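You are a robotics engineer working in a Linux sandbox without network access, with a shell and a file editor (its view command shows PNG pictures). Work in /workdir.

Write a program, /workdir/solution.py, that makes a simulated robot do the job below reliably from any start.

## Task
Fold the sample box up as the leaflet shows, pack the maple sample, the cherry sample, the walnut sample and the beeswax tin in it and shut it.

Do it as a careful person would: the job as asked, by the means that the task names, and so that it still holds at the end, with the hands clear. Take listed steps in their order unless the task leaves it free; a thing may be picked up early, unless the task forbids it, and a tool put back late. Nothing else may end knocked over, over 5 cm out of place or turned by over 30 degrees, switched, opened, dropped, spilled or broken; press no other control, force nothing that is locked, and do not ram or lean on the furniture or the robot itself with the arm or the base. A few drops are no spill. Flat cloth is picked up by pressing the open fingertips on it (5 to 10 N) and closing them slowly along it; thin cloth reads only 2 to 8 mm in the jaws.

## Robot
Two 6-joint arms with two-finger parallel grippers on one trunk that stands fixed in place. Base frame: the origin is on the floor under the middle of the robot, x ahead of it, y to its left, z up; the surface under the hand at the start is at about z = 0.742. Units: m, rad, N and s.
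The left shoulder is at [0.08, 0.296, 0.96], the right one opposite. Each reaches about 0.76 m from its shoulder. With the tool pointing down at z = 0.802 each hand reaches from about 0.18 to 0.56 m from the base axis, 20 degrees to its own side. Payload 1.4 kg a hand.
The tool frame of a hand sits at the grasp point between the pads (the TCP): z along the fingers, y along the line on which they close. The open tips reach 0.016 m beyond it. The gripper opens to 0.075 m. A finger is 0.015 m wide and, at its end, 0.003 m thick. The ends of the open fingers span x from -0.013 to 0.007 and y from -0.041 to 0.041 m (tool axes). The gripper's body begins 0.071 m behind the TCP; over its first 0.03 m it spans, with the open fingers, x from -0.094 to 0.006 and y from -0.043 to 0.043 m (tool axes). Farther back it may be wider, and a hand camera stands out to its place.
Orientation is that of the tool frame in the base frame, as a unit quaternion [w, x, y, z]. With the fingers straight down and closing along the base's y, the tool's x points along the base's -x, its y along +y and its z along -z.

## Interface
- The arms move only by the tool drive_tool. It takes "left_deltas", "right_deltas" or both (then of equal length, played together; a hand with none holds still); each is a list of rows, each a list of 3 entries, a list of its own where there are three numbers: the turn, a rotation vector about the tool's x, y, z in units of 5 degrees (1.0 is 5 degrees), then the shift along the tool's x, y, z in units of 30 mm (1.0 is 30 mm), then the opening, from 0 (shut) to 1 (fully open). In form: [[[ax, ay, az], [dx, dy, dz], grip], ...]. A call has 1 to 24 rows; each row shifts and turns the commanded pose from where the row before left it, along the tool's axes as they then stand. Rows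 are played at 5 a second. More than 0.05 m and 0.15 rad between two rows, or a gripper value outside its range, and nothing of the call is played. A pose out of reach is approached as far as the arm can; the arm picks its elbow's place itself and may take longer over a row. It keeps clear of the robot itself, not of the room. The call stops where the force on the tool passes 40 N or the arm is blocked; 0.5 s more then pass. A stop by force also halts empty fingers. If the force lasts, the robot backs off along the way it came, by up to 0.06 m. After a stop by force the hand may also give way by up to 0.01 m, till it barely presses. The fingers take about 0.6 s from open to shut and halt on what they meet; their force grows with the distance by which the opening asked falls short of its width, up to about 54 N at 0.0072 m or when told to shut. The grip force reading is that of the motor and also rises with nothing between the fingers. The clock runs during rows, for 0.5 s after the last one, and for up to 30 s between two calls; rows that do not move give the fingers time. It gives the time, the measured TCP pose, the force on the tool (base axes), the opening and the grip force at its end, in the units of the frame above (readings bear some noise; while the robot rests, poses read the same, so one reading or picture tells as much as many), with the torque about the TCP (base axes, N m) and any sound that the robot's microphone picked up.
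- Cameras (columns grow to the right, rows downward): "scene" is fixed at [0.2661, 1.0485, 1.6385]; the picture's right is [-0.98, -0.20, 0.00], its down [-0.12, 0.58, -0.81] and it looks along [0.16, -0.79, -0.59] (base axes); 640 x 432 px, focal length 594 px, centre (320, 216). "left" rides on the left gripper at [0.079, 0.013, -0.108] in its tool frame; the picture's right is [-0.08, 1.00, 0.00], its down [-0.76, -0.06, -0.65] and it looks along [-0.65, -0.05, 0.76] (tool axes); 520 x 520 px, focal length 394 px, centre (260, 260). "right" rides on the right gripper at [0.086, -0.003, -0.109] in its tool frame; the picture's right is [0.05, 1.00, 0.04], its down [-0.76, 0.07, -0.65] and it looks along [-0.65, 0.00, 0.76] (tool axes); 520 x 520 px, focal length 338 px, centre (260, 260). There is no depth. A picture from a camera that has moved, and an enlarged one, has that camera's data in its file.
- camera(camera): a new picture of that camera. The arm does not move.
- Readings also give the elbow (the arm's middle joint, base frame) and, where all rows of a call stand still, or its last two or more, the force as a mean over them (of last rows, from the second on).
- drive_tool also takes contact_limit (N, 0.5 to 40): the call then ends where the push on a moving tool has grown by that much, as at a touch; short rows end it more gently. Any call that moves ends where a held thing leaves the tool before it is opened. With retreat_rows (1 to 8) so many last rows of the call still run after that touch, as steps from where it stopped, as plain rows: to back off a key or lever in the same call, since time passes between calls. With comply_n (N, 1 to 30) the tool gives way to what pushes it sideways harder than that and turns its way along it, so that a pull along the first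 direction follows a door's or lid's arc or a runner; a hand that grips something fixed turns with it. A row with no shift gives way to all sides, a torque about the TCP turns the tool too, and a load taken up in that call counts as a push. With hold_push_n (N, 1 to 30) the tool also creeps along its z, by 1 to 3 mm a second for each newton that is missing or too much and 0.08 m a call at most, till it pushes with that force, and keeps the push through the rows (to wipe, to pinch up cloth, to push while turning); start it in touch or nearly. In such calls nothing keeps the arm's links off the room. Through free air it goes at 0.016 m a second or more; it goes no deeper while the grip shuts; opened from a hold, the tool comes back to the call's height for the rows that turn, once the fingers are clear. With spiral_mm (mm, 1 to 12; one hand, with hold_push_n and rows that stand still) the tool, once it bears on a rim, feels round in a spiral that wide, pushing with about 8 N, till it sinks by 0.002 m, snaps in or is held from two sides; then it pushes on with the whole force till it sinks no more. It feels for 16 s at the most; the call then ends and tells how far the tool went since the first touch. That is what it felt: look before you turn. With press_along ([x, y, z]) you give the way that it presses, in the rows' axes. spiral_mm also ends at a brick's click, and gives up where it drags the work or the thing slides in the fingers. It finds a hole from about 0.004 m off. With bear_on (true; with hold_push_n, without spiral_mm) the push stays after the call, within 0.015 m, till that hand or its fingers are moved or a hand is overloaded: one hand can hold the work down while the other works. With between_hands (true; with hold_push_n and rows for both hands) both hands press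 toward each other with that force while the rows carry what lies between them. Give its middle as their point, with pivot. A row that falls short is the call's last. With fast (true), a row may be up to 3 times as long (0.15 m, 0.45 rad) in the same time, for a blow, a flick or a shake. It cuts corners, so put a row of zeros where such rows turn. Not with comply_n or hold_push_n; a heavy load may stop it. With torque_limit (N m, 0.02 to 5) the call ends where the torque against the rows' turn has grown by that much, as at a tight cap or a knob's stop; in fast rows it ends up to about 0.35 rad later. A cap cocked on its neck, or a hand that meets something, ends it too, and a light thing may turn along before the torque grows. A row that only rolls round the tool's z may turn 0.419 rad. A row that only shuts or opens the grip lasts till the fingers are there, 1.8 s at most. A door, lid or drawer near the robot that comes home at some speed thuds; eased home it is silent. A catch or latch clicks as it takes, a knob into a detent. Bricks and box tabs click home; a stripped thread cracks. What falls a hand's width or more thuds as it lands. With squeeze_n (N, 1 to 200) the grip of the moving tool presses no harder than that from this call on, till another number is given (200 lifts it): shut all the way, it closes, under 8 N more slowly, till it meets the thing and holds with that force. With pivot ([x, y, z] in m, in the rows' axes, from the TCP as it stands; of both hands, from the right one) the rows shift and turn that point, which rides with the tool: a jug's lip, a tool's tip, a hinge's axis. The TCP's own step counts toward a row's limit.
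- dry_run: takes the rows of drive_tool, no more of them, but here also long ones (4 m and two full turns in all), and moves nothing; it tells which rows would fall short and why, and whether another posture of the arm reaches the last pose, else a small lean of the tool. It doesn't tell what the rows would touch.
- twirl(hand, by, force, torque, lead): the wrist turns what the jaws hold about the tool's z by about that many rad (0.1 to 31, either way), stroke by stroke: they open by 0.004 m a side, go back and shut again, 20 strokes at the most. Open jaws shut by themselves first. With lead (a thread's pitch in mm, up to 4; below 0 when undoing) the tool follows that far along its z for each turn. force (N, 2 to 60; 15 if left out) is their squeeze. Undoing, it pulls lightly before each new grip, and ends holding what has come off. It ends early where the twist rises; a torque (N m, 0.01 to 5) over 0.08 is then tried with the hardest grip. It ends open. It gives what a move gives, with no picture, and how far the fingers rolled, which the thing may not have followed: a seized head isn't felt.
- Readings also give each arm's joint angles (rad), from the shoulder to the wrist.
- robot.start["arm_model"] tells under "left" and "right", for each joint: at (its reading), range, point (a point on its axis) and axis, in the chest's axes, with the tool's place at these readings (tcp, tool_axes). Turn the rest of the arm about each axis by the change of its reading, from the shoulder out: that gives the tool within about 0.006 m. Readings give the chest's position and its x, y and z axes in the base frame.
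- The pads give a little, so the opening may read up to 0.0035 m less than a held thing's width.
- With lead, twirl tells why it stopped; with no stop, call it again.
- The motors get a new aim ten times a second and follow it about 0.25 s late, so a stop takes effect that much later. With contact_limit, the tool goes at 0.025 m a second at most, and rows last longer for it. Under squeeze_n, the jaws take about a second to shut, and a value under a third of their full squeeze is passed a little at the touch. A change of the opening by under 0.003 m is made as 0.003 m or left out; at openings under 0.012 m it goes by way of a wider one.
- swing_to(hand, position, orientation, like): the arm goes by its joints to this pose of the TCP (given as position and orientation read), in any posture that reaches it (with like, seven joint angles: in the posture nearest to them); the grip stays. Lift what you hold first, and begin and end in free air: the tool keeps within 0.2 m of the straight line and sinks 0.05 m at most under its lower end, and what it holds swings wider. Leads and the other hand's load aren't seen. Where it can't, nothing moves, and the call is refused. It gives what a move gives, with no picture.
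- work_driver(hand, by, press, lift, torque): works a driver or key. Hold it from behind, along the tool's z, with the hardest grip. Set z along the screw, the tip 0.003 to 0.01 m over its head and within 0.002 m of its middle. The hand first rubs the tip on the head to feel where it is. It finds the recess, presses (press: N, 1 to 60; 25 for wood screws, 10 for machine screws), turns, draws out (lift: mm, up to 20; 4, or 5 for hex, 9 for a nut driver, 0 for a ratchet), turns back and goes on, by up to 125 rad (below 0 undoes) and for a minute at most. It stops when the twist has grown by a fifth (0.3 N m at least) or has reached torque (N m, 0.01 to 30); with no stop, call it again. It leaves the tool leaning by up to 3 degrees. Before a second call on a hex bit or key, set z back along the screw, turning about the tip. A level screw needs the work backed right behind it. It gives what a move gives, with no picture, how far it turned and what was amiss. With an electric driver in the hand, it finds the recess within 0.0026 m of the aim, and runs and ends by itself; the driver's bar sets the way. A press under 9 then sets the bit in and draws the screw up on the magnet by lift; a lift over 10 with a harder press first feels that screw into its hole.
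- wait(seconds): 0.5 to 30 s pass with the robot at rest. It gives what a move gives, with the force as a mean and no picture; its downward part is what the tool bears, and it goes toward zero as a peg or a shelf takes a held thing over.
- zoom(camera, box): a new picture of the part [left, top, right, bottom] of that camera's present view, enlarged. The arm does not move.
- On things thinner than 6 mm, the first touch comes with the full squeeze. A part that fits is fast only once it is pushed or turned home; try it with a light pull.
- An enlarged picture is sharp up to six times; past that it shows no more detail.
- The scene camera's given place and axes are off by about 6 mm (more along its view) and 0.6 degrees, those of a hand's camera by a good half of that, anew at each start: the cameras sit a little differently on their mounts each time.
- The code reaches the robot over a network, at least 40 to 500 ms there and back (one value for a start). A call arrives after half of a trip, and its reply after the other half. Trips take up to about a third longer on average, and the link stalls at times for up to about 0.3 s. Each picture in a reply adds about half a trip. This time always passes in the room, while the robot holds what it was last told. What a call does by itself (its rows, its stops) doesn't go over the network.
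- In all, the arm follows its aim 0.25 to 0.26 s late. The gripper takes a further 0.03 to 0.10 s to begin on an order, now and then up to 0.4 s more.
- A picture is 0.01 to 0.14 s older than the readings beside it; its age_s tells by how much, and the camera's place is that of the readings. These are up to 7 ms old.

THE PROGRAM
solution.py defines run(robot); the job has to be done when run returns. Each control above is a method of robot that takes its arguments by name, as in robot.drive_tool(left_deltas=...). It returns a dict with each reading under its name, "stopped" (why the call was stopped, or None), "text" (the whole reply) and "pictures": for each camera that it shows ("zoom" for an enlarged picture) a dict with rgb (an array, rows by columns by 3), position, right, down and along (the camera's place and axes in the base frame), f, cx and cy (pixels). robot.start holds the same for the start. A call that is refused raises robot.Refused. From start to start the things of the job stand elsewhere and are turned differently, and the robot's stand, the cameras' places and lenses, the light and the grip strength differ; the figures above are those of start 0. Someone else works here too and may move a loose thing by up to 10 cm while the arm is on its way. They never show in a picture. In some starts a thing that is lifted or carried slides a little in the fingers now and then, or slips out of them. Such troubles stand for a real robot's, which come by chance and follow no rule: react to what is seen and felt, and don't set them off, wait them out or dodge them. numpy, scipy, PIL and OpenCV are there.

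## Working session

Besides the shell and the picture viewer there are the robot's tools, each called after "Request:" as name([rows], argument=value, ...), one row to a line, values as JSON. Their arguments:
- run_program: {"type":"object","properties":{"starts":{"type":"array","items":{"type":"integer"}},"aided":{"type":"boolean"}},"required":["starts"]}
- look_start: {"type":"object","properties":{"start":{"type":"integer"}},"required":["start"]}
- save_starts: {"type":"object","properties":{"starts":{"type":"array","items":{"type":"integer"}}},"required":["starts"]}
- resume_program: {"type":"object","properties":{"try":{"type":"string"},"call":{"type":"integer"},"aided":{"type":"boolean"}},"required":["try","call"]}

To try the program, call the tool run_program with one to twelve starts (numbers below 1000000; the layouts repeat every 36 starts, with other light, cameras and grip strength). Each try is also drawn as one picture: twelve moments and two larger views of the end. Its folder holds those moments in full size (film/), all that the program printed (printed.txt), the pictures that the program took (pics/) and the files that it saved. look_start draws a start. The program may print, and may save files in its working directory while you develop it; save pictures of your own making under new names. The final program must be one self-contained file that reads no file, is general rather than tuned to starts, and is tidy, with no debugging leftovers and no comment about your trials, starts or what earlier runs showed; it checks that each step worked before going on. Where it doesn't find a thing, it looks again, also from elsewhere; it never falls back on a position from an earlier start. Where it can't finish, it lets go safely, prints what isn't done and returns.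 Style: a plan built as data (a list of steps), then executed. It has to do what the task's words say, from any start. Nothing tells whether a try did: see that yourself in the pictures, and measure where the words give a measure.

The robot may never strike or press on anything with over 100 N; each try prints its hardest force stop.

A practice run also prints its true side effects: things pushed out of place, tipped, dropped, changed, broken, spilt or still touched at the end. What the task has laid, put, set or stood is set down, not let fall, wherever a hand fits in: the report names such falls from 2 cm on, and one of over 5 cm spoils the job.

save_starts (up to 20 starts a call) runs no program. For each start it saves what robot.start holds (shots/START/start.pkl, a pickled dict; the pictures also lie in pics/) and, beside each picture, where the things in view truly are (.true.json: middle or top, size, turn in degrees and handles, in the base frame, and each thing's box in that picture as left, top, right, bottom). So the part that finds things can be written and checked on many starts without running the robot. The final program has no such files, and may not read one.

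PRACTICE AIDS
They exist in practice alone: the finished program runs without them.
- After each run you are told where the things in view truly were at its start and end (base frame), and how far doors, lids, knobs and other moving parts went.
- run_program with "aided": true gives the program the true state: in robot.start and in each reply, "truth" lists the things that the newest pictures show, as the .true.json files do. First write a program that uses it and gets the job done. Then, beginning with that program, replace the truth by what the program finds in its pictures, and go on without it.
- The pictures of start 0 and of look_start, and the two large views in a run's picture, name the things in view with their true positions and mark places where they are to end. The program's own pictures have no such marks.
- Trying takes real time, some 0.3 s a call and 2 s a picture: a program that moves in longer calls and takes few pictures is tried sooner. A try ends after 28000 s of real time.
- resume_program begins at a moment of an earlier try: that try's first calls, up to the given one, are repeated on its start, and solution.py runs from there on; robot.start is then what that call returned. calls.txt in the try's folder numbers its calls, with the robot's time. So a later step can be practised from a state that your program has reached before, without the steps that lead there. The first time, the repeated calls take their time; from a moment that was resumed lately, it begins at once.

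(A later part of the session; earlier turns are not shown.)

```bash
cd /workdir && cat src/job.py && cat src/rig.py
```

```text
# ---------------------------------------------------------------- moving and looking

TIP = vec(-0.001, 0, 0.0165)
USUAL_POSTURE = vec(0.5, 0.5, 1.4, 1, 1.57, 0)
PARKED = vec(-0.3, -0.7, 2.2, 1.2, 1.57, 0)
OVERVIEW = [vec(1.2, -0.4, 1.8, 1.3, 2.1, -1.8), vec(0.8, -0.4, 1.4, 1.3, 1.4, -1.7), vec(0.4, 0.1, 1.0, 1.3, 1.9, -1.9),
            vec(0.3, -0.1, 1.4, 1.4, 2.2, -1.9), vec(-0.2, -0.5, 1.9, 1.3, 2.2, -1.7)]


def tip_at(R, point, tip=TIP):
    return pose(R, point - R @ tip)


def raised(T, height):
    return pose(None, height * EZ) @ T


def withdrawn(T, height=0.055):
    """A hand's pose, raised along what stands between its jaws."""
    return pose(None, height * unit(EZ - T[:3, 1] * T[2, 1])) @ T


def borne_out(tally, names):
    """Whether enough of these panels' edges were found where they were looked for."""
    fitting, sought = sum((tally[name] for name in names), vec(2, 0))
    return fitting > 0.43 * sought


class Option:
    """A way for a hand to do something: what speaks against it, the poses that it passes, and any detail."""

    def __init__(self, cost, poses, detail=None):
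        self.cost, self.poses, self.detail = cost, poses, detail
        self.postures = self.balls = None

    def __lt__(self, other):
        return self.cost < other.cost


class Bench:
    """What is known of the workplace, and how the arms get about in it."""

    def __init__(self, robot):
        self.rig = Rig(robot)
        self.table = 0.742
        self.tabletop = Block(np.eye(4), (0.6, -0.5, 0), (1, 0.4, 1.1))
        self.carton, self.unsure = None, {}
        self.items, self.packed, self.carried = {}, {}, None
        self.clasping = set()

    def low_things(self, but=()):
        """The table and what lies on it, but for some panels or items."""
        return ([floor(self.table)] + (self.carton.blocks(but=but) if self.carton else [])
                + [item.block() for name, item in self.items.items() if name not in (*but, *self.packed, self.carried)])

    def travel(self, hand, q, extra=()):
        arm = self.rig.arms[hand]
        self.rig.anchor(hand)
        if np.abs(arm.aim - q).max() < 1e-3:
            return
        obstacles = TRUNK + [self.tabletop] + self.low_things() + [Balls(self.rig.balls(other_hand(hand)))] + list(extra)
        way = find_way(arm, q, self.rig.gap(hand), obstacles)
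        if way is None:
            raise Failure(f"the {hand} arm finds no free way")
        self.rig.swing(hand, way)

    def park(self, hand):
        self.let_go(hand)
        self.travel(hand, PARKED)

    def postures(self, hand, poses):
        """Motor angles for a series of poses; None if one is out of reach."""
        arm, found = self.rig.arms[hand], [USUAL_POSTURE]
        for T in poses:
            if np.linalg.norm(apply(T, (-0.044, 0, -0.166)) - arm.chain.points[0] - 0.04 * EZ) > 0.62:
                return None
            q, miss = arm.solve(T, found[-1])
            if miss > 5e-4:
                return None
            found.append(q)
        return found[1:]

    def feasible(self, hand, options, gap=0.0, but=(), avoid=(), fingers=6, still=99, press=0, also=()):
        """Yields the options that are in reach and leave room, the best first, with their postures and the space they take."""
        arm, ready = self.rig.arms[hand], []
        high, low = TRUNK + [self.tabletop], self.low_things(but) + list(also)
        for option in sorted(options):
            while ready and ready[0].cost <= option.cost:
                yield heapq.heappop(ready)
            option.postures, spaces, room = self.postures(hand, option.poses), [], 1.0
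            for k, q in enumerate(option.postures or ()):
                spaces.append(arm_balls(arm, q, gap))
                room = min(room, np.min((q - arm.chain.low) / SAFE_FROM_LOW), np.min((arm.chain.high - q) / SAFE_FROM_HIGH),
                           *((thing.clearance(spaces[k]) - 0.008) / 0.025 for thing in high),
                           *((thing.clearance(spaces[k]) - 0.012) / 0.04 for thing in avoid),
                           *(thing.clearance(spaces[k][fingers:]) / 0.012 for thing in (low if k < still else low[:1])))
            if spaces and room > 0 and press:
                spaces.append(arm_balls(arm, arm.beyond(option.postures[1], Goal(option.poses[1], -press * EZ, TIP).load), gap))
                room = min(room, *((thing.clearance(spaces[-1]) - 0.008) / 0.025 for thing in [*TRUNK, *avoid]))
            if spaces and room > 0:
                option.cost += 40 * (1 - room) + 70 * max(0, 1.1 - min(q[2] for q in option.postures))
                option.balls = np.vstack(spaces)
                option.room = room #D
                heapq.heappush(ready, option)
        yield from sorted(ready)

    def choose(self, hand, options, *limits, **more):
        for option in self.feasible(hand, options, *limits, **more):
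            tell(self, hand, option) #D
            return option
        raise Failure(f"the {hand} hand has no room")

    def team(self, workers, holders):
        """The best pair of a working and a holding hand's options that keep clear of each other."""
        workers, best = list(itertools.islice(workers, 30)), (np.inf, None)
        for holder in holders if workers else ():
            if holder.cost + workers[0].cost >= best[0]:
                break
            for worker in workers:
                room = min(1, (Balls(worker.balls).clearance(holder.balls) - 0.008) / 0.025)
                if room > 0:
                    best = min(best, (holder.cost + worker.cost + 40 * (1 - room), (worker, holder)))
        if best[1] is None:
            raise Failure("the hands have no room to work together")
        tell(self, 'work', best[1][0]); tell(self, 'hold', best[1][1], 'apart %.0f total %.0f' % (1000 * Balls(best[1][0].balls).clearance(best[1][1].balls), best[0])) #D
        return best[1]

    def leanings(self, hand, point, most=50):
        """(Cost, orientation) of a hand that points down at a place."""
        home = unit((self.rig.arms[hand].chain.points[0] - point) * (1, 1, 0))
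        for lean in range(0, most + 1, 10):
            for aside in (0, -30, 30, -60, 60, -90, 90) if lean else (0,):
                tilt = turn(np.cross(EZ, turn(EZ, aside) @ home), lean)
                for roll in (0, -45, 45, -90, 90):
                    yield lean ** 2 / 30 + abs(aside) / 30 + abs(roll) / 30, tilt @ tool_axes(-EZ, turn(EZ, roll) @ home)

    def approach(self, hand, option, gap, joining=False):
        """Takes a hand to the first pose of an option. Unless it joins the other hand, that one makes way if it must."""
        self.set_gap(hand, gap)
        if not joining and Balls(option.balls).clearance(self.rig.balls(other_hand(hand))) < 0.03:
            self.park(other_hand(hand))
        self.travel(hand, option.postures[0])

    def hold(self, hand, spots, workers, force=24, also=()):
        """Presses the box to the table at one of the spots (cost, nearer, lidward). Gives the other hand's option that suits it."""
        options = [Option(cost + more, [tip_at(R, self.carton.at(*spot, up)) for up in (30, 1.5, 70)])
                   for cost, *spot in spots for more, R in self.leanings(hand, self.carton.at(*spot, 0), 40)]
        worker, holder = self.team(workers, self.feasible(hand, options, press=force, also=also))
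        self.approach(hand, holder, 0)
        T = holder.poses[1]
        self.rig.move({hand: [Goal(raised(T, -0.001)), Goal(T, -force * EZ, TIP)]}, speed=0.06)
        return worker

    def clasps(self, handles):
        """(Cost, pose) of a hand that has a wall between its jaws; handles gives the spots for each wall."""
        carton = self.carton
        for wall, spots in handles.items():
            along = carton.place[:3, :3] @ carton.panels[wall].axis
            slope = about(apply(carton.place, carton.panels[wall].crease), turn(along, carton.angles[wall] - 90))
            for (cost, *spot), side, lean in itertools.product(spots, (1, -1), range(-40, 41, 10)):
                R = turn(np.cross(EZ, along), lean) @ tool_axes(-EZ, side * along)
                yield cost + lean ** 2 / 40, slope @ tip_at(R, carton.at(*spot, 28))

    def clasp(self, hand, option, force=8, squeeze=25):
        """Takes a wall between the jaws and holds the box down by it."""
        T = option.poses[1]
        self.clasping.add(hand)
        self.rig.move({hand: [Goal(T), Goal(T, opening=0), Goal(T, rows=5), Goal(T, -force * EZ, TIP)]}, speed=0.06, squeeze_n=squeeze)

    def hold_by(self, hand, handles, workers):
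        """Holds the box by a wall. Gives the other hand's option that suits it."""
        options = [Option(cost, [withdrawn(T), T]) for cost, T in self.clasps(handles)]
        worker, holder = self.team(workers, self.feasible(hand, options, 0.03, but=self.carton.carried_by(*handles), press=8))
        self.approach(hand, holder, 0.034)
        self.clasp(hand, holder)
        return worker

    def let_go(self, hand, height=0.06):
        """Lifts a hand that presses on the box or clasps it."""
        if hand in self.clasping:
            T = self.rig.tool(hand)
            self.rig.move({hand: [Goal(T, opening=0.034), Goal(T, rows=4), Goal(withdrawn(T, height))]}, squeeze_n=200)
            self.clasping.remove(hand)
        elif self.rig.arms[hand].load.any():
            T = self.rig.aim(hand)
            self.rig.move({hand: [Goal(T), Goal(raised(T, 0.01), rows=2), Goal(raised(T, height))]})

    def free_hands(self):
        for hand in HANDS:
            self.let_go(hand)

    def settle(self, hand, goal, within=0.0012):
        """Brings a hand that has come to rest near a goal closer to it."""
        for _ in range(3):
            lag = goal.pose[:3, 3] - self.rig.tool(hand)[:3, 3]
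            if np.linalg.norm(lag) < within:
                break
            further = copy.copy(goal)
            further.pose = pose(None, np.clip(0.8 * lag, -0.006, 0.006)) @ self.rig.aim(hand)
            self.rig.move({hand: further})

    def set_gap(self, hand, gap):
        if abs(self.rig.arms[hand].grip * 0.075 - gap) > 1e-4:
            self.rig.move({hand: Goal(self.rig.aim(hand), opening=gap)}, rest=2, squeeze_n=200)

    def viewpoint(self, hand, point, toward):
        """Takes a hand to where its camera looks down on a point, from about the given side."""
        arm, options = self.rig.arms[hand], []
        sight = arm.mount[:3, :3] @ unit((0, -0.17, 1))
        for aside in range(-150, 181, 30):
            for lean in (-20, 0, 20):
                for sideways in (0, -20, 20):
                    R = tool_axes(-EZ, turn(EZ, aside) @ toward) @ turn(EY, -lean) @ turn(EX, sideways)
                    for distance in (0.33, 0.39):
                        T = tip_at(R, point, arm.mount[:3, 3] + distance * sight)
                        options.append(Option(abs(aside) / 4 + (lean + 20) / 5 + abs(sideways) / 10 + 30 * distance, [T]))
        avoid = [Balls(self.rig.balls(other_hand(hand))), floor(self.table + 0.02)]
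        self.travel(hand, self.choose(hand, options, self.rig.gap(hand), fingers=0, avoid=avoid).postures[0])

    def watch(self, *hands, reach=0.015):
        """Finds the box and the creases in doubt anew, with these hands' cameras and the scene camera."""
        carton, corners = self.carton, self.carton.corners()
        for hand in hands:
            self.rig.anchor(hand)
        views = [*map(self.rig.look, hands), self.rig.look_scene(np.vstack([corners, corners + 0.05 * EZ]))]
        place, angles, eyes = carton.place, carton.angles, [view.place for view in views]
        before = copy.deepcopy(self.carton), eyes #D
        for reach in [reach] + [wider for wider in (0.048, 0.12) if wider > reach]:
            carton.angles = dict(angles)
            tally = carton.track(views, self.unsure, reach)
            report(self, views, before, self.unsure, reach, tally) #D
            strain = max(np.linalg.norm(np.cross(*(apply(inverse(T), carton.place[:3, 3]) for T in (eye, view.place))))
                         / np.linalg.norm(eye[:3, 3] - place[:3, 3]) for eye, view in zip(eyes, views))
            if strain < 0.008 and sum(tally.values())[0] > 40 and borne_out(tally, tally) and borne_out(tally, self.unsure):
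                self.unsure = {}
                return tally
            carton.place, carton.angles = place, angles
            for view, eye in zip(views, eyes):
                view.place = eye
        raise Failure("the box isn't seen where it should be")


# ---------------------------------------------------------------- the robot

class Failure(Exception):
    """A step can't be done."""


class Halt(Failure):
    """The robot has ended a move early."""


def tool_axes(along, x_hint):
    """Orientation with the fingers along a direction and the camera's side toward another."""
    z = unit(along)
    x = unit(np.asarray(x_hint, float) - z * (z @ x_hint))
    return np.column_stack([x, np.cross(z, x), z])


class Goal:
    """A true pose of a tool, with the force that it exerts there at one of its points and the jaws' gap."""

    def __init__(self, place, force=(0, 0, 0), point=(0, 0, 0), opening=None, rows=1):
        self.pose, self.opening, self.rows = place, opening, rows
        self.load = np.concatenate([force, np.cross(place[:3, :3] @ point, force)])


class Rig:
    """Moves the arms to true poses and takes pictures from true places."""

    clicks = 0

    def __init__(self, robot):
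        self.robot = robot
        self.reply = robot.start
        self.arms = {hand: Arm(robot.start, hand) for hand in HANDS}
        self.scene = View(robot.start["pictures"]["scene"], "scene")
        self.tints = dict.fromkeys(("scene", *HANDS), USUAL_TINT)

    def joints(self, hand):
        """The motor angles, sharpened by the finer reading of the tool's position."""
        q = read_joints(self.reply, hand)
        T, J = self.arms[hand].chain.jacobian(q)
        return q + np.linalg.pinv(J[:3], 0.05) @ (self.reply[hand + "_position"] - T[:3, 3])

    def tool(self, hand):
        arm = self.arms[hand]
        return arm.frames(arm.short_of(self.joints(hand)), swing=arm.drift[0])[0]

    def aim(self, hand):
        return self.arms[hand].tool(self.arms[hand].aim)

    def gap(self, hand):
        return self.reply[hand + "_finger_gap"]

    def balls(self, hand):
        return arm_balls(self.arms[hand], self.joints(hand), self.gap(hand))

    def push(self, hand, point):
        """The force that a point of the tool exerts, from how far the joints trail their command."""
        arm, q = self.arms[hand], self.joints(hand)
        T, points, axes = arm.chain.frames(q)
        torques = STIFFNESS * (arm.chain.solve(arm.sent, q)[0] - q - arm.drift * DEAD_BAND)
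        levers = np.cross(axes, apply(T, point) - points)
        return np.linalg.lstsq(levers / FRICTION[:, None], torques / FRICTION, rcond=None)[0]

    def cut_short(self, hand):
        """Whether the motors' effort shows that the robot has dropped the command that was sent."""
        arm, q = self.arms[hand], self.joints(hand)
        T, J = arm.chain.jacobian(q)
        if np.linalg.norm(arm.sent[:3, 3] - T[:3, 3]) < (0.012 if arm.load.any() else 0.035):
            return False
        felt = -J.T @ np.concatenate([self.reply[hand + "_force"], self.reply[hand + "_wrist_torque"]])
        missing = STIFFNESS * (arm.chain.solve(arm.sent, q)[0] - q) - felt
        weights = np.linalg.inv(J.T * np.repeat((1.5, 0.05), 3) ** 2 @ J + np.diag(FRICTION ** 2))
        return missing @ weights @ missing > felt @ weights @ felt + 40

    def play(self, paths, **options):
        """Plays lists of (motor angles, load, opening), aiming beyond them by what the joints give under the load."""
        rows = {hand: [] for hand in paths}
        for k in range(max(map(len, paths.values()))):
            ahead, parts = {}, 1
            for hand, path in paths.items():
                arm = self.arms[hand]
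                q, arm.load, arm.grip = path[min(k, len(path) - 1)]
                arm.drift, arm.aim = np.clip(arm.drift + (q - arm.aim) / 0.006, -1, 1), q
                ahead[hand] = arm.chain.forward(arm.beyond(q, arm.load) + arm.drift * DEAD_BAND)
                shift, angle = np.linalg.norm(difference(arm.sent, ahead[hand]).reshape(2, 3), axis=1)
                parts = max(parts, 1 + int(shift / 0.0499), 1 + int(angle / 0.1499))
            for hand, T in ahead.items():
                arm = self.arms[hand]
                for left in range(parts, 0, -1):
                    step = inverse(arm.sent) @ blend(arm.sent, T, 1 / left)
                    arm.sent = T if left == 1 else arm.sent @ step
                    rows[hand].append(([np.round(rotvec_of(step[:3, :3]) / np.radians(5), 6).tolist(),
                                        np.round(step[:3, 3] / 0.03, 6).tolist(), float(arm.grip)], arm.sent))
        for first in range(0, len(rows[hand]), 24):
            for hand in rows:
                options[hand + "_deltas"], sent = map(list, zip(*rows[hand][first:first + 24]))
                self.arms[hand].sent = sent[-1]
            before = {hand: self.joints(hand) for hand in HANDS if hand not in paths}
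            self.reply = self.robot.drive_tool(**options)
            self.clicks += self.reply["text"].count("click")
            if self.reply["stopped"] or any(map(self.cut_short, HANDS)):
                self.resume(before)
                raise Halt("an arm was stopped on its way")
            if "out of reach" in self.reply["text"]:
                for hand in paths:
                    self.arms[hand].restart(self.joints(hand))
                raise Halt("an arm has fallen short of its way")

    def resume(self, resting):
        """Takes up the commands after a stop, which drops them for both hands, so that a resting hand presses again."""
        self.reply, presses = self.robot.wait(seconds=1.0), {}
        for hand, arm in self.arms.items():
            if hand in resting and arm.load.any():
                presses[hand] = [(arm.aim, share * arm.load, arm.grip) for share in (0.3, 0.6, 0.8, 0.95)]
            arm.restart(resting.get(hand, self.joints(hand)))
        if presses:
            self.play(presses)

    def anchor(self, hand):
        """Makes a command that is only roughly known exact again. The hand has to be in free air."""
        arm = self.arms[hand]
        if arm.adrift and not arm.load.any():
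            try:
                self.reply = self.robot.swing_to(
                    hand=hand, position=arm.sent[:3, 3].tolist(), like=self.reply[hand + "_joint angles"],
                    orientation=np.roll(Rotation.from_matrix(arm.sent[:3, :3]).as_quat(), 1).tolist())
                arm.adrift = bool(self.reply["stopped"])
            except self.robot.Refused:
                pass
            if arm.adrift:
                arm.restart(self.joints(hand))

    def move(self, goals, speed=0.15, rest=0, **options):
        """Takes tools along straight lines through lists of goals, in step with each other."""
        goals = {hand: way if isinstance(way, list) else [way] for hand, way in goals.items()}
        paths = {hand: [(self.arms[hand].aim, self.arms[hand].load, self.arms[hand].grip)] for hand in goals}
        now = {hand: self.aim(hand) for hand in goals}
        for k in range(max(map(len, goals.values()))):
            ahead = {hand: way[k] for hand, way in goals.items() if k < len(way) and way[k] is not None}
            count = 1
            for hand, goal in ahead.items():
                step = difference(now[hand], goal.pose)
                count = max(count, goal.rows, int(np.ceil(max(
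                    np.linalg.norm(step[:3]) / min(0.04, speed / 5), np.linalg.norm(step[3:]) / min(0.11, speed * 2),
                    np.linalg.norm(goal.load[:3] - paths[hand][-1][1][:3]) / 3))))
            for hand, path in paths.items():
                q, load, grip = path[-1]
                for share in np.arange(1, count + 1) / count:
                    if hand not in ahead:
                        path.append(path[-1])
                        continue
                    goal = ahead[hand]
                    q, miss = self.arms[hand].solve(blend(now[hand], goal.pose, share), q)
                    if miss > 0.004:
                        raise Failure(f"the {hand} hand can't reach its way")
                    opening = grip if goal.opening is None else grip + (np.clip(goal.opening / 0.075, 0, 1) - grip) * share
                    path.append((q, load + (goal.load - load) * share, opening))
            now.update({hand: goal.pose for hand, goal in ahead.items()})
        self.play({hand: path[1:] + [path[-1]] * rest for hand, path in paths.items()}, **options)

    def swing(self, hand, stops):
        """Takes an arm through a list of motor angles."""
        arm, path = self.arms[hand], []
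        fine = [a + (b - a) * share for a, b in zip([arm.aim] + stops, stops)
                for share in np.linspace(0, 1, 2 + int(np.abs(b - a).max() / 0.012))[1:]]
        T, q, previous = arm.sent, arm.aim, arm.aim
        for ahead in fine:
            step = difference(T, arm.chain.forward(ahead))
            if np.linalg.norm(step[:3]) > 0.046 or np.linalg.norm(step[3:]) > 0.14 or np.abs(ahead - q).max() > 0.17:
                path.append(previous)
                T, q = arm.chain.forward(previous), previous
            previous = ahead
        self.play({hand: [(q, np.zeros(6), arm.grip) for q in path + [stops[-1]] * 3]})

    def look(self, hand):
        arm = self.arms[hand]
        picture = self.robot.camera(camera=hand)["pictures"][hand]
        view = View(picture, hand, self.tool(hand) @ arm.camera_on_tool(), self.tints[hand])
        view.joints, view.swing, view.gap = self.joints(hand), arm.drift[0], self.gap(hand)
        view.hide_solids(gripper_solids(view.gap), 6, arm.camera_on_tool())
        view.hide(self.balls(other_hand(hand)))
        return view

    def look_scene(self, points):
        """An enlarged picture of the part of the scene that holds these points."""
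        pixels = self.scene.pixels(points)
        low = np.clip(pixels.min(axis=0) - 8, 0, self.scene.size - 60)
        high = np.clip(pixels.max(axis=0) + 8, low + 60, self.scene.size)
        reply = self.robot.zoom(camera="scene", box=[int(v) for v in (*low, *high)])
        view = View(reply["pictures"]["zoom"], "scene", self.scene.place, self.tints["scene"])
        view.hide(np.vstack([self.balls(hand) for hand in HANDS]))
        return view


FINGER_MARK = vec(0.0048, 0, 0.0165) + 0.003 * vec(-0.84, 0, -0.54)
JOINT_SCATTER = np.radians([0.06, 0.04, 0.04, 0.07, 0.1, 0.12])


class Survey:
    """Sightings of the flat blank and the fingertips, and the arms' and cameras' errors that explain them."""

    def __init__(self, rig, blank):
        self.rig = rig
        self.blanks = [blank]
        self.sightings = []
        self.fingertips = {}
        self.scene_error = np.zeros(6)

    def add(self, view, found):
        seen, covariance = found
        covariance = covariance + np.diag(vec(2, 2, 2, 8, 8, 4) * 1e-4) ** 2
        if view.camera in HANDS:
            _, points, axes = self.rig.arms[view.camera].frames(view.joints)
            R = self.blanks[-1][:3, :3]
            J = np.vstack([(np.cross(axes, self.blanks[-1][:3, 3] - points) @ R).T, (axes @ R).T]) * JOINT_SCATTER
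            covariance = covariance + J @ J.T
        self.sightings.append((view.without_picture(), len(self.blanks) - 1, seen, np.linalg.inv(np.linalg.cholesky(covariance))))

    def place_of(self, view, errors=None):
        """Where a picture was truly taken from."""
        if view.camera == "scene":
            return nudged(view.given, self.scene_error if errors is None else errors)
        arm = self.rig.arms[view.camera]
        return arm.frames(view.joints, errors, view.swing)[0] @ arm.camera_on_tool(errors)

    def misses(self, camera, errors, blanks):
        if camera == "scene":
            out = [errors / vec(0.006, 0.006, 0.012, 0.01, 0.01, 0.01)]
        else:
            arm = self.rig.arms[camera]
            out = [(errors - ERROR_USUAL) / ERROR_SPREAD]
            if camera in self.fingertips:
                view, travel, tips = self.fingertips[camera]
                marks = view.pixels(FINGER_MARK + np.outer([-0.5, 0.5], EY) * travel, arm.camera_on_tool(errors))
                thickness = (tips[3] - tips[2]) / 2
                out.append((marks - [tips[0] + thickness, tips[1] - thickness]).ravel() / 0.4)
        for view, stage, seen, weights in self.sightings:
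            if view.camera == camera:
                out.append(weights @ difference(np.eye(4), inverse(blanks[stage]) @ self.place_of(view, errors) @ seen))
        return np.concatenate(out)

    def solve(self):
        """Gauss-Newton over the blank's place and the errors of both arms and the scene camera."""
        def moved(step):
            return [nudged(blank, vec(u, v, step[0], 0, 0, angle))
                    for blank, (u, v, angle) in zip(self.blanks, step[1:ends[0]].reshape(-1, 3))]
        errors = {"scene": self.scene_error, **{hand: arm.errors for hand, arm in self.rig.arms.items()}}
        ends = np.cumsum([1 + 3 * len(self.blanks)] + [len(e) for e in errors.values()])
        for _ in range(3):
            rows, values = [], []
            for (camera, e), first, last in zip(errors.items(), ends, ends[1:]):
                value = self.misses(camera, e, self.blanks)
                J = np.zeros((len(value), ends[-1]))
                J[:, :ends[0]] = np.array([self.misses(camera, e, moved(d)) - value for d in 1e-6 * np.eye(ends[0])]).T
                J[:, first:last] = np.array([self.misses(camera, e + d, self.blanks) - value
                                             for d in 1e-6 * np.eye(len(e))]).T
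                trust = (1 + (value / 4) ** 2) ** -0.5
                rows.append(J * 1e6 * trust[:, None])
                values.append(value * trust)
            step = -np.linalg.lstsq(np.vstack(rows), np.concatenate(values), rcond=None)[0]
            self.blanks = moved(step)
            for e, first, last in zip(errors.values(), ends, ends[1:]):
                e += step[first:last]
            if np.abs(step).max() < 2e-3:
                break
        self.rig.scene.place = nudged(self.rig.scene.given, self.scene_error)
```

```bash
cd /workdir && cat src/pack.py && cat src/survey.py && cat src/dev.py && cat exp/b5.py
```

```text
    # ------------------------------------------------------------ handling the things to pack

    def workplace(self, frontward):
        """The pose in which the box is worked on, its base that far toward the hand at its front."""
        near = self.carton.near
        ahead = next(x for x in np.arange(0.4, 0.6, 0.004) if self.tabletop.room(np.array([(x, -0.1, 0), (x, 0.1, 0)])) > 0.09)
        return pose(turn(EZ, 90 + 90 * near), (ahead, near * frontward, self.carton.place[2, 3]))

    def hand_for(self, name):
        return HANDS[int(self.items[name].place[1, 3] < 0)]

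    def update_items(self, views):
        """Moves the known things to where these pictures show them; tells which were seen."""
        def unlike(pair):
            known, seen = self.items[pair[0]], pair[1]
            return min(known.distance(seen), 0.05) / 0.25 + np.linalg.norm(np.log(known.colour / seen.colour))

        matched = {}
        for name, item in sorted(itertools.product(self.items, self.items_in(views)), key=unlike):
            if (name not in matched and name not in self.packed and item not in matched.values()
                    and item.is_round == self.items[name].is_round and unlike((name, item)) < 0.7):
                print('    seen', name, (item.place[:2, 3] - self.items[name].place[:2, 3]) * 1000, '%.2f' % unlike((name, item)), item.size[0] * 1000 // 1) #D
                matched[name], self.items[name].place = item, item.place
        return list(matched)

    def find_item(self, name):
        """Looks for a thing from above its last place, then all over the table."""
        hand, point = self.hand_for(name), self.items[name].place[:3, 3]
        self.viewpoint(hand, point, self.rig.arms[hand].chain.points[0] - point)
        if name in self.update_items([self.rig.look(hand)]):
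            return
        self.park(other_hand(hand))
        for hands, jitter in (([hand], 0), ([other_hand(hand)], 0), (HANDS, 0.25)):
            if name in self.update_items(self.overview(hands, jitter)):
                return
        raise Failure(f"the {name} isn't found")

    def plan_carry(self, hand, name, places):
        """Picks one of the places (cost, pose) and a grasp, as the tool's pose in the thing's frame, that suits it."""
        item, options = self.items[name], []
        neighbours = [other.block() for other in self.items.values() if other is not item]
        for heading, lean in itertools.product(range(0, 360, 30 if item.is_round else 180), range(-50, 31, 10)):
            R = turn(EZ, heading) @ tool_axes(-EZ, EX) @ turn(EY, lean)
            grasp = tip_at(R, (0.005 + 0.005 * abs(R[2, 0])) * EZ)
            taking = [item.place @ grasp @ STAND_OFF, item.place @ grasp, raised(item.place @ grasp, 0.04)]
            tips = np.column_stack([apply(taking[1], [TIP + side * (item.size[1] / 2 + 0.01) * EY for side in (1, -1)]), [0.003] * 2])
            crowding = max(0, 0.004 - min(block.clearance(tips) for block in neighbours)) * 1e4
            if self.postures(hand, taking):
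                options += [Option(cost + abs(lean) / 2 + crowding, taking + [raised(place @ grasp, 0.07), place @ grasp], (grasp, place))
                            for cost, place in places]
        option = self.choose(hand, options, item.size[1], but=[*self.items, *ROLLED, "near back ear", "far back ear"])
        return option.postures, *option.detail

    def take(self, name, places):
        """Picks a thing up and carries it to above one of the places. Gives the hand, the grasp and that place."""
        item, rig = self.items[name], self.rig
        for _ in range(5):
            hand, expected = self.hand_for(name), item.place
            self.park(other_hand(hand))
            try:
                postures, grasp, place = self.plan_carry(hand, name, places)
            except Failure:
                self.draw_closer(hand, name)
                continue
            self.set_gap(hand, 0.075)
            self.travel(hand, postures[0])
            if name not in self.update_items([rig.look(hand)]):
                self.find_item(name)
            item.place = min((item.place @ pose(turn(EZ, angle)) for angle in range(0, 360, 1 if item.is_round else 180)),
                             key=lambda turned: abs(difference(expected, turned)[5]))
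            if np.linalg.norm(difference(expected, item.place) * (1, 1, 0, 0, 0, 0.1)) > 0.025:
                continue
            self.travel(hand, postures[0])
            T, wide = item.place @ grasp, min(0.075, item.size[1] + 0.022)
            rig.move({hand: [Goal(raised(T, 0.03), opening=wide), Goal(T)]}, speed=0.08)
            self.settle(hand, Goal(T), 0.002)
            rig.move({hand: Goal(rig.aim(hand), opening=0)}, rest=5, squeeze_n=22)
            grasp = pose(None, EY * -apply(inverse(item.place) @ rig.tool(hand), TIP)) @ inverse(item.place) @ rig.tool(hand)
            rig.move({hand: Goal(raised(T, 0.04))}, speed=0.08)
            print('    took', name, 'gap %.1f' % (rig.gap(hand) * 1000), apply(grasp, TIP) * 1000) #D
            if self.grips(hand, name):
                rig.arms[hand].held = item.balls(inverse(grasp))
                self.carried = name
                self.travel(hand, postures[3])
                return hand, grasp, place
        raise Failure(f"the {name} can't be picked up")

    def grips(self, hand, name):
        return abs(self.rig.gap(hand) - self.items[name].size[1]) < 0.008

    def put(self, name, hand, grasp, place, spare):
        """Lowers the held thing onto a place, opens the jaws by so much and rises."""
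        rig, T = self.rig, place @ grasp
        rig.move({hand: Goal(raised(T, 0.06))}, speed=0.08)
        self.settle(hand, Goal(raised(T, 0.06)))
        lowered = raised(rig.aim(hand), -0.0615)
        if not self.grips(hand, name):
            raise Failure(f"the {name} has slipped out of the fingers")
        rig.move({hand: [Goal(raised(lowered, 0.02)), Goal(lowered, rows=3)]}, speed=0.05)
        s1(self, hand, tag='put') #D
        rig.move({hand: [Goal(lowered, opening=rig.gap(hand) + spare), Goal(lowered, rows=5), Goal(raised(lowered, 0.07))]},
                 speed=0.06, squeeze_n=200)
        self.items[name].place, self.carried, rig.arms[hand].held = place, None, np.zeros((0, 4))

    def draw_closer(self, hand, name):
        """Drags a thing that is too far off for a grasp toward the shoulder, with the fingertips on its top."""
        item, rig = self.items[name], self.rig
        home = (rig.arms[hand].chain.points[0] - item.place[:3, 3]) * (1, 1, 0)
        spot = apply(item.place, item.size * (0.25 * (item.place[:3, 0] @ unit(home)), 0, 1))
        options = []
        for aside, length in itertools.product(range(-45, 46, 15), (0.06, 0.1, 0.14)):
            pull = turn(EZ, aside) @ unit(home)
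            track = np.vstack([item.balls(pose(None, pull * length * share) @ item.place) for share in (0.33, 0.67, 1)])
            room = min(thing.clearance(track - (0, 0, 0.008, 0)) for thing in self.low_things([name])[1:] + [self.tabletop])
            options.append((abs(np.linalg.norm(home - pull * length) - 0.45) + 10 * max(0, 0.012 - room), aside, pull * length))
        pull = min(options)[2]
        options = [Option(cost, [tip_at(R, point) for point in (spot + 0.03 * EZ, spot, spot + pull, spot + pull + 0.05 * EZ)])
                   for cost, R in self.leanings(hand, spot, 60)]
        option = self.choose(hand, options, but=[name])
        self.approach(hand, option, 0)
        _, first, last, above = option.poses
        force = 3 * unit(pull) - 7 * EZ
        rig.move({hand: [Goal(first), Goal(first, -7 * EZ, TIP), Goal(first, force, TIP), Goal(last, force, TIP), Goal(last), Goal(above)]}, speed=0.05)
        print('    dragged', name, pull * 1000) #D
        item.place = pose(None, pull) @ item.place
        self.find_item(name)

    def clear_bench(self):
        """Sets the things to pack down within easy reach and out of the way of the folding."""
        places = [self.workplace(frontward) for frontward in (FRONT_WORK, BACK_WORK)]
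        needed = [Block(place, (-0.06, -0.24, -1), (0.06, 0.38, 1)) for place in places]
        places += [blend(self.carton.place, places[0], share) for share in (0.15, 0.4, 0.7)]
        needed += [Block(place, (-u, front, -1), (u, back, 1)) for place in places
                   for u, front, back in ((0.16, -0.16, 0.28), (0.11, -0.21, 0.345))]

        def reach(name, point):
            return np.linalg.norm((point - self.rig.arms[self.hand_for(name)].chain.points[0])[:2])

        def in_the_way(name, place, margin):
            return min(block.clearance(self.items[name].balls(place)) for block in needed) < margin

        def free_spots(name, heading, margin):
            item, others, spots = self.items[name], self.low_things([name])[1:], []
            for point in GROUND[42::3, ::2].reshape(-1, 3) + self.table * EZ:
                place = pose(turn(EZ, heading), point)
                if (0.22 < reach(name, point) < 0.54 and self.tabletop.room(item.corners(place)) > 0.008 + margin
                        and not in_the_way(name, place, margin)
                        and min(thing.clearance(item.balls(place)) for thing in others) > 0.016 + margin):
                    spots.append((100 * (abs(point[1]) + abs(point[0] - 0.33)), place))
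            return [(cost, place @ pose(turn(EZ, angle))) for cost, place in sorted(spots, key=lambda spot: spot[0])[:100:10]
                    for angle in range(0, 360, 90 if item.is_round else 180)]

        tended = set()
        for _ in range(8):
            names = [name for name, item in self.items.items() if in_the_way(name, item.place, -0.02 * (name in tended))
                     or reach(name, item.place[:3, 3]) > 0.48 and name not in tended]
            if not names:
                return
            name = min(names, key=lambda name: reach(name, self.items[name].place[:3, 3]))
            spots = free_spots(name, 0, 0.012) or sum((free_spots(name, heading, 0) for heading in (0, 45, 90, 135)), [])
            if spots:
                self.put(name, *self.take(name, spots), 0.018)
                print('  staged', name, self.items[name].place[:2, 3] * 1000) #D
            tended.add(name)
        raise Failure("the things to pack stay in the way")

    # ------------------------------------------------------------ learning the arms' errors and the table

    def overview(self, hands, jitter=0.0):
        """Pictures of the whole table from high above."""
        views = []
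        for hand in hands:
            self.set_gap(hand, 0.075)
            for q in OVERVIEW:
                self.travel(hand, q + jitter * vec(-1, 0, 0, 0, -0.5, 2))
                views.append(self.rig.look(hand))
            self.park(hand)
        return views + [self.rig.look_scene(GROUND[30:190:10, 25:380:10].reshape(-1, 3) + self.table * EZ)]

    def find_blank(self, views):
        """The rough pose of the flat blank; learns the cameras' tints from it."""
        blank, _ = match_blank(views, self.table, (0.45, 0), 0.3, range(0, 360, 4))
        around = GROUND[cv2.dilate(cells_within(apply(blank, outline_samples()[0])), disc(0.12)) > 0] + self.table * EZ
        for camera in self.rig.tints:
            own = [view for view in views if view.camera == camera]
            for view in own:
                view.balance(USUAL_TINT)
            warmth = np.concatenate([sample(view.warmth, view.pixels(around))[view.shows(view.pixels(around))] for view in own])
            if len(warmth) > 2000 and np.ptp(np.percentile(warmth, (15, 80))) > 0.15:
                self.rig.tints[camera] = np.percentile(warmth, (15, 80))
            for view in own:
                view.balance(self.rig.tints[camera])
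        ways_round = [blank, blank @ about(vec(0, 0.06, 0), turn(EZ, 180))]
        return max(ways_round, key=lambda guess: sum(match_near(view, guess)[1] for view in views))

    def survey_postures(self, hand, blank, count):
        """Postures, as unlike each other and the earlier ones as may be, from which a hand sees much of the blank."""
        arm, random = self.rig.arms[hand], np.random.default_rng(1)
        points, other = apply(blank, outline_samples()[0]), Balls(self.rig.balls(other_hand(hand)))
        view = View(self.rig.robot.start["pictures"][hand], hand)
        view.hide_solids(gripper_solids(0), 6, arm.mount)
        found = []
        for _ in range(12000):
            q = random.uniform((-0.5, -0.2, 0.35, -0.2, 0.7, -1.9), (1.4, 1.45, 2.4, 1.5, 2.4, 1.9))
            T = arm.chain.forward(q)
            if not 0.08 < T[2, 3] - self.table < 0.18 or np.linalg.norm(T[:2, 3] - points.mean(axis=0)[:2]) > 0.28:
                continue
            seen = points[view.shows(view.pixels(points, T @ arm.mount))]
            if len(seen) > 170 and np.linalg.svd(seen - seen.mean(axis=0), compute_uv=False)[1] > 0.07 * len(seen) ** 0.5:
                balls = arm_balls(arm, q, 0)
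                if (min(thing.clearance(balls) for thing in TRUNK) > 0.01
                        and min(thing.clearance(balls) for thing in self.low_things()[:1] + [self.tabletop, other]) > 0.06):
                    found.append(q)
        earlier = [arm.aim] + [view.joints for view, *_ in self.survey.sightings if view.camera == hand]
        rest, order = [], [arm.aim]
        for _ in range(min(count, len(found))):
            rest.append(found[np.argmax(cdist(found, earlier + rest, w=vec(3, 3, 2, 2, 3, 0.5)).min(axis=1))])
        while rest:
            order.append(rest.pop(np.argmin(cdist(rest, order[-1:]))))
        print('candidates', len(found)) #D
        return order[1:]

    def sight(self, views):
        """Adds pictures of the flat blank to the survey."""
        for view in views:
            blank = self.survey.blanks[-1]
            found = fit_blank(view, match_near(view, blank)[0])
            if found:
                d = difference(blank, view.place @ found[0]); print(view.camera[0], (d[:3]*1000).round(), np.degrees(d[3:]), end='; ') #D
                self.survey.add(view, found)
            else: print('no', view.camera[0], end='; ') #D
        self.survey.solve()
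        self.table = self.survey.blanks[-1][2, 3] - CARD / 2

    def tour(self, hand, count):
        self.set_gap(hand, 0)
        for q in self.survey_postures(hand, self.survey.blanks[-1], count):
            self.travel(hand, q, [floor(self.table + 0.035)])
            self.sight([self.rig.look(hand)])
        self.park(hand)

    def sight_fingertips(self, hand):
        """Adds to the survey where a hand's camera sees the fingertips, against the blank."""
        arm = self.rig.arms[hand]
        for lidward, height in ((0.05, 0.085), (0.15, 0.085), (0, 0.11), (0.1, 0.11)):
            point = apply(self.survey.blanks[-1], (0, lidward, 0))
            sight = unit(TIP - arm.mount[:3, 3])
            options = [Option(cost, [tip_at(R, point + R @ sight * height / (R @ sight)[2])])
                       for cost, R in self.leanings(hand, point) if (R @ sight)[2] < -0.4]
            self.travel(hand, self.choose(hand, options, 0.075, avoid=[self.tabletop]).postures[0], [floor(self.table + 0.035)])
            self.set_gap(hand, 0.075)
            opened = self.rig.look(hand)
            self.set_gap(hand, 0)
            shut = self.rig.look(hand)
            tips = find_fingertips(opened, shut, arm.mount)
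            if tips is not None:
                self.survey.fingertips[hand] = (opened.without_picture(), opened.gap - shut.gap, tips)
                self.sight([shut])
                return
        raise Failure(f"the {hand} camera doesn't see the fingertips")

    def map_table(self, views):
        for view in views:
            view.place = self.survey.place_of(view)
        self.tabletop = Tabletop(views, self.table, self.survey.blanks[-1])

    def look_around(self):
        """Finds the blank, learns from it where the arms and cameras truly are, and finds the things to pack."""
        views = []
        for hand in sorted(HANDS, key=lambda hand: -abs(self.rig.tool(hand)[1, 3])):
            self.park(hand)
        for jitter in (0, 0.15, 0.3):
            views += self.overview(HANDS, jitter)
            self.survey = Survey(self.rig, self.find_blank(views))
            self.sight(views)
            if len(self.survey.sightings) > 2:
                break
        else:
            raise Failure("the blank isn't found")
        self.map_table(views)
        for hand in HANDS:
            self.sight_fingertips(hand)
            self.tour(hand, 5)
        self.carton = Carton(self.survey.blanks[-1])
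        self.map_table(views)
        for jitter in (0.2, 0.35, None):
            if self.name_items(views):
                return
            if jitter:
                views += self.overview(HANDS, jitter)
        raise Failure("not all things to pack are found")

    def items_in(self, views):
        """The things that these pictures show on the table, the best seen first."""
        found = []
        for view in views:
            view.hide_solids(self.carton.solids(), 2)
            found += spot_items(view, self.table)
        distinct = []
        for item in sorted(found, key=lambda item: -item.quality):
            if self.tabletop.room(item.place[None, :3, 3]) > 0 and all(item.distance(other) > 0.035 for other in distinct):
                distinct.append(item)
        return distinct

    def name_items(self, views):
        """Tells the things to pack apart, if all of them are seen."""
        found = self.items_in(views)
        samples, tins = ([item for item in found if item.is_round == kind] for kind in (False, True))
        if len(samples) < 3 or not tins:
            return False
        maple = max(samples[:3], key=lambda item: item.colour[1])
        walnut, cherry = sorted((item for item in samples[:3] if item is not maple), key=lambda item: item.colour[0])
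        self.items = dict(zip((*SAMPLES, TIN), (maple, cherry, walnut, tins[0])))
        return True

    def recalibrate(self):
        self.survey.blanks.append(self.carton.place)
        for hand in HANDS:
            self.park(hand)
        self.sight([self.rig.look_scene(self.carton.corners())])
        for hand in HANDS:
            self.tour(hand, 7)
        self.carton.place = self.survey.blanks[-1]


import copy, pickle, time, os, traceback
np.set_printoptions(precision=1,suppress=True,linewidth=200)
class Spy:
    """Logs every call."""
    def __init__(s,robot):
        s.robot=robot; s.start=robot.start; s.Refused=robot.Refused; s.log=[]; s.n=0; s.tag=''; s.last=robot.start; s.truth={}; s.job=None
    def __getattr__(s,name):
        f=getattr(s.robot,name)
        def call(**kw):
            s.n+=1
            r=f(**kw)
            if 'clock' in r:
                if r.get('truth'): s.truth={t['name'].replace('sample box ',''):t for t in r['truth']}
                s.last=r; s.log.append(dict(kind='move',box=angles(s),n=s.n,tag=s.tag,grip={h:a.grip for h,a in s.job.rig.arms.items()} if s.job else None,load={h:a.load for h,a in s.job.rig.arms.items()} if s.job else None,sent={h:a.sent.copy() for h,a in s.job.rig.arms.items()} if s.job else None,aim={h:a.aim.copy() for h,a in s.job.rig.arms.items()} if s.job else None,r={k:v for k,v in r.items() if k not in('pictures','truth')}))
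                extra=[l for l in r['text'].split('\n') if not l.startswith(('left_','right_','clock','chest','left joints','right joints','stops so far'))]
                if extra: print('   [%d]'%s.n,' | '.join(extra)[:300])
            for k,p in (r.get('pictures') or {}).items():
                if r.get('truth'): s.truth={t['name'].replace('sample box ',''):t for t in r['truth']}
                s.log.append(dict(kind='pic',n=s.n,cam=kw.get('camera',k),tag=s.tag,pic=p,truth=s.truth,r={k:v for k,v in s.last.items() if k not in('pictures','truth')}))
            return r
        return call
def angles(spy):
    T=spy.truth; b=T.get('sample box')
    return ' '.join('%s=%g'%(''.join(w[0] for w in n.split()) if n!='lid' else 'lid',t['now']) for n,t in sorted(T.items()) if 'now' in t and abs(t['now'])>1.5)+(' box %s %s tilt %s'%(b['centre'],b['yaw'],b['tilt']) if b else '')
def checkpoint(job,name):
    spy=job.rig.robot; job.rig.robot=None
    pickle.dump((job,spy.n,spy.start),open('ck_%s.pkl'%name,'wb')); job.rig.robot=spy
    print('CHECKPOINT',name,'call',spy.n,'clock',spy.last['clock'])
def restore(spy,path,later=None):
    import glob
    job,n,start=pickle.load(open(glob.glob('/workdir/runs/'+path.replace('/','*/ck_')+'.pkl')[0],'rb'))
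    job.rig.robot=spy; job.rig.reply=spy.start if 'clock' in spy.start else job.rig.reply; spy.last=job.rig.reply; spy.start=start; spy.n=n; spy.job=job
    for k,v in Job(type('R',(),dict(start=start))).__dict__.items(): job.__dict__.setdefault(k,v)
    for a in job.rig.arms.values(): a.__dict__.setdefault('adrift',False)
    if later:
        r,n=later.split(':'); spy.n=int(n); e=[e for e in pickle.load(open(glob.glob('/workdir/runs/'+r+'*/log.pkl')[0],'rb'))['log'] if e['kind']=='move' and e['n']<=int(n)][-1]
        job.rig.reply=spy.last=e['r']
        for h,a in job.rig.arms.items(): a.sent=e['sent'][h]; a.aim=e['aim'][h]; a.grip=e.get('grip',{}).get(h,min(1,e['r'][h+'_finger_gap']/.075)); a.load=e.get('load',{}).get(h,np.zeros(6))
    return job
def run(robot):
    spy=Spy(robot)
    try: main(spy)
    except Exception: traceback.print_exc(file=_sys.stdout)
    finally:
        pickle.dump(dict(start=spy.start,log=spy.log),open('log.pkl','wb'))
        print(' '*2400)


def tname(c,n):
    n=n.replace('near','right' if c.near>0 else 'left').replace('far','left' if c.near>0 else 'right')
    return n.replace('wing','lid wing').replace('flap','lid flap')
def short(n): return ''.join(w[0] for w in n.split()) if ' ' in n and 'wing' not in n else n.replace('ear ','').replace('ar ','')
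def report(job,views,before,unsure,reach,tally):
    spy=job.rig.robot; c=job.carton; T={}
    for e in [e for e in spy.log if e['kind']=='pic'][-len(views):]: T.update(e['truth'])
    spy.log.append(dict(kind='watch',n=spy.n,before=before,after=copy.deepcopy(c),places=[v.place for v in views],hidden=[np.packbits(v.hidden) for v in views],unsure=unsure,reach=reach,truth=T))
    out=[]
    for n,a in c.angles.items():
        t=T.get(tname(c,n),{}).get('now')
        if n in (unsure or {}) or (t is not None and abs(t-a)>3): out.append('%s=%.0f(%s)[%d/%d]'%(short(n),a,t,*tally[n]))
    d=difference(before[0].place,c.place); b=T.get('sample box')
    print('  [%d] watch'%spy.n,' '.join(out),'fit %d/%d'%tuple(sum(tally.values())),'moved',(d[:2]*1000).round(),'%.1f'%np.degrees(d[5]),*(('err',((c.place[:3,3]-b['centre'])*1000).round(),'tilt',b['tilt']) if b else ()))
def peek(job,cam='scene',tag=''):
    spy=job.rig.robot; spy.tag=tag
    if cam=='scene': c=job.carton.corners(); job.rig.look_scene(np.vstack([c,c+0.05*EZ]))
    else: spy.camera(camera=cam)
    spy.tag=''; print(f'  [{spy.n}] {tag}:',angles(spy))
def mm(job,p): return (apply(inverse(job.carton.place),p)*1000*(job.carton.near,1,1)).round(1)
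def dirn(job,f): return (job.carton.place[:3,:3].T@f*(job.carton.near,1,1)).round(1)
def s1(job,h,tip=None,tag=''):
    rig=job.rig; tip=TIP if tip is None else tip
    print('   ',tag,h[0],'aim',mm(job,apply(rig.aim(h),tip)),'is',mm(job,apply(rig.tool(h),tip)),'F',dirn(job,rig.reply[h+'_force']),'push',dirn(job,rig.push(h,tip)),'g%.1f'%(rig.gap(h)*1000))
def true_angle(job,n): return job.rig.robot.truth.get(tname(job.carton,n),{}).get('now')
def steps(job,first,last=None):
    for k,(words,action,*args) in list(enumerate(PLAN))[first:last]:
        t=time.time(); print('STEP',k,words); action(job,*args); checkpoint(job,'s%d'%k); print('   (%.0f s)'%(time.time()-t),angles(job.rig.robot))
def tell(job,what,o,more=''):
    T=o.poses[min(1,len(o.poses)-1)]; f=lambda v:'('+' '.join('%.0f'%x for x in v)+')'
    if job.carton: print('   %s cost %.0f room %.2f at %s lean %.0f z %s q %s q3>%.0f %s'%(what,o.cost,o.room,f(mm(job,apply(T,TIP))),np.degrees(np.arccos(min(1,-T[2,2]))),f(dirn(job,T[:3,2]*100)[:2]),f(np.degrees(o.postures[0])),np.degrees(min(q[2] for q in o.postures)),more),o.detail if isinstance(o.detail,(int,float)) else '')


def main(spy):
  job=restore(spy,'076/s3'); rig=job.rig
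  job.prise('near side',spots((0,),(45,64),(0,50),1),spots((0,),(-68,-50),(0,-50),1)); checkpoint(job,'prised')
  job.fold("front", "near side", ALONG_SIDE, ON_BASE, 157, 80); checkpoint(job,'near')
  job.lever('front','far side',spots((-128,),(30,50,68),(-128,30),1),{'near side':spots((96.5,),(-62,-40,-20),(96.5,0),1)},45); checkpoint(job,'lever')
```

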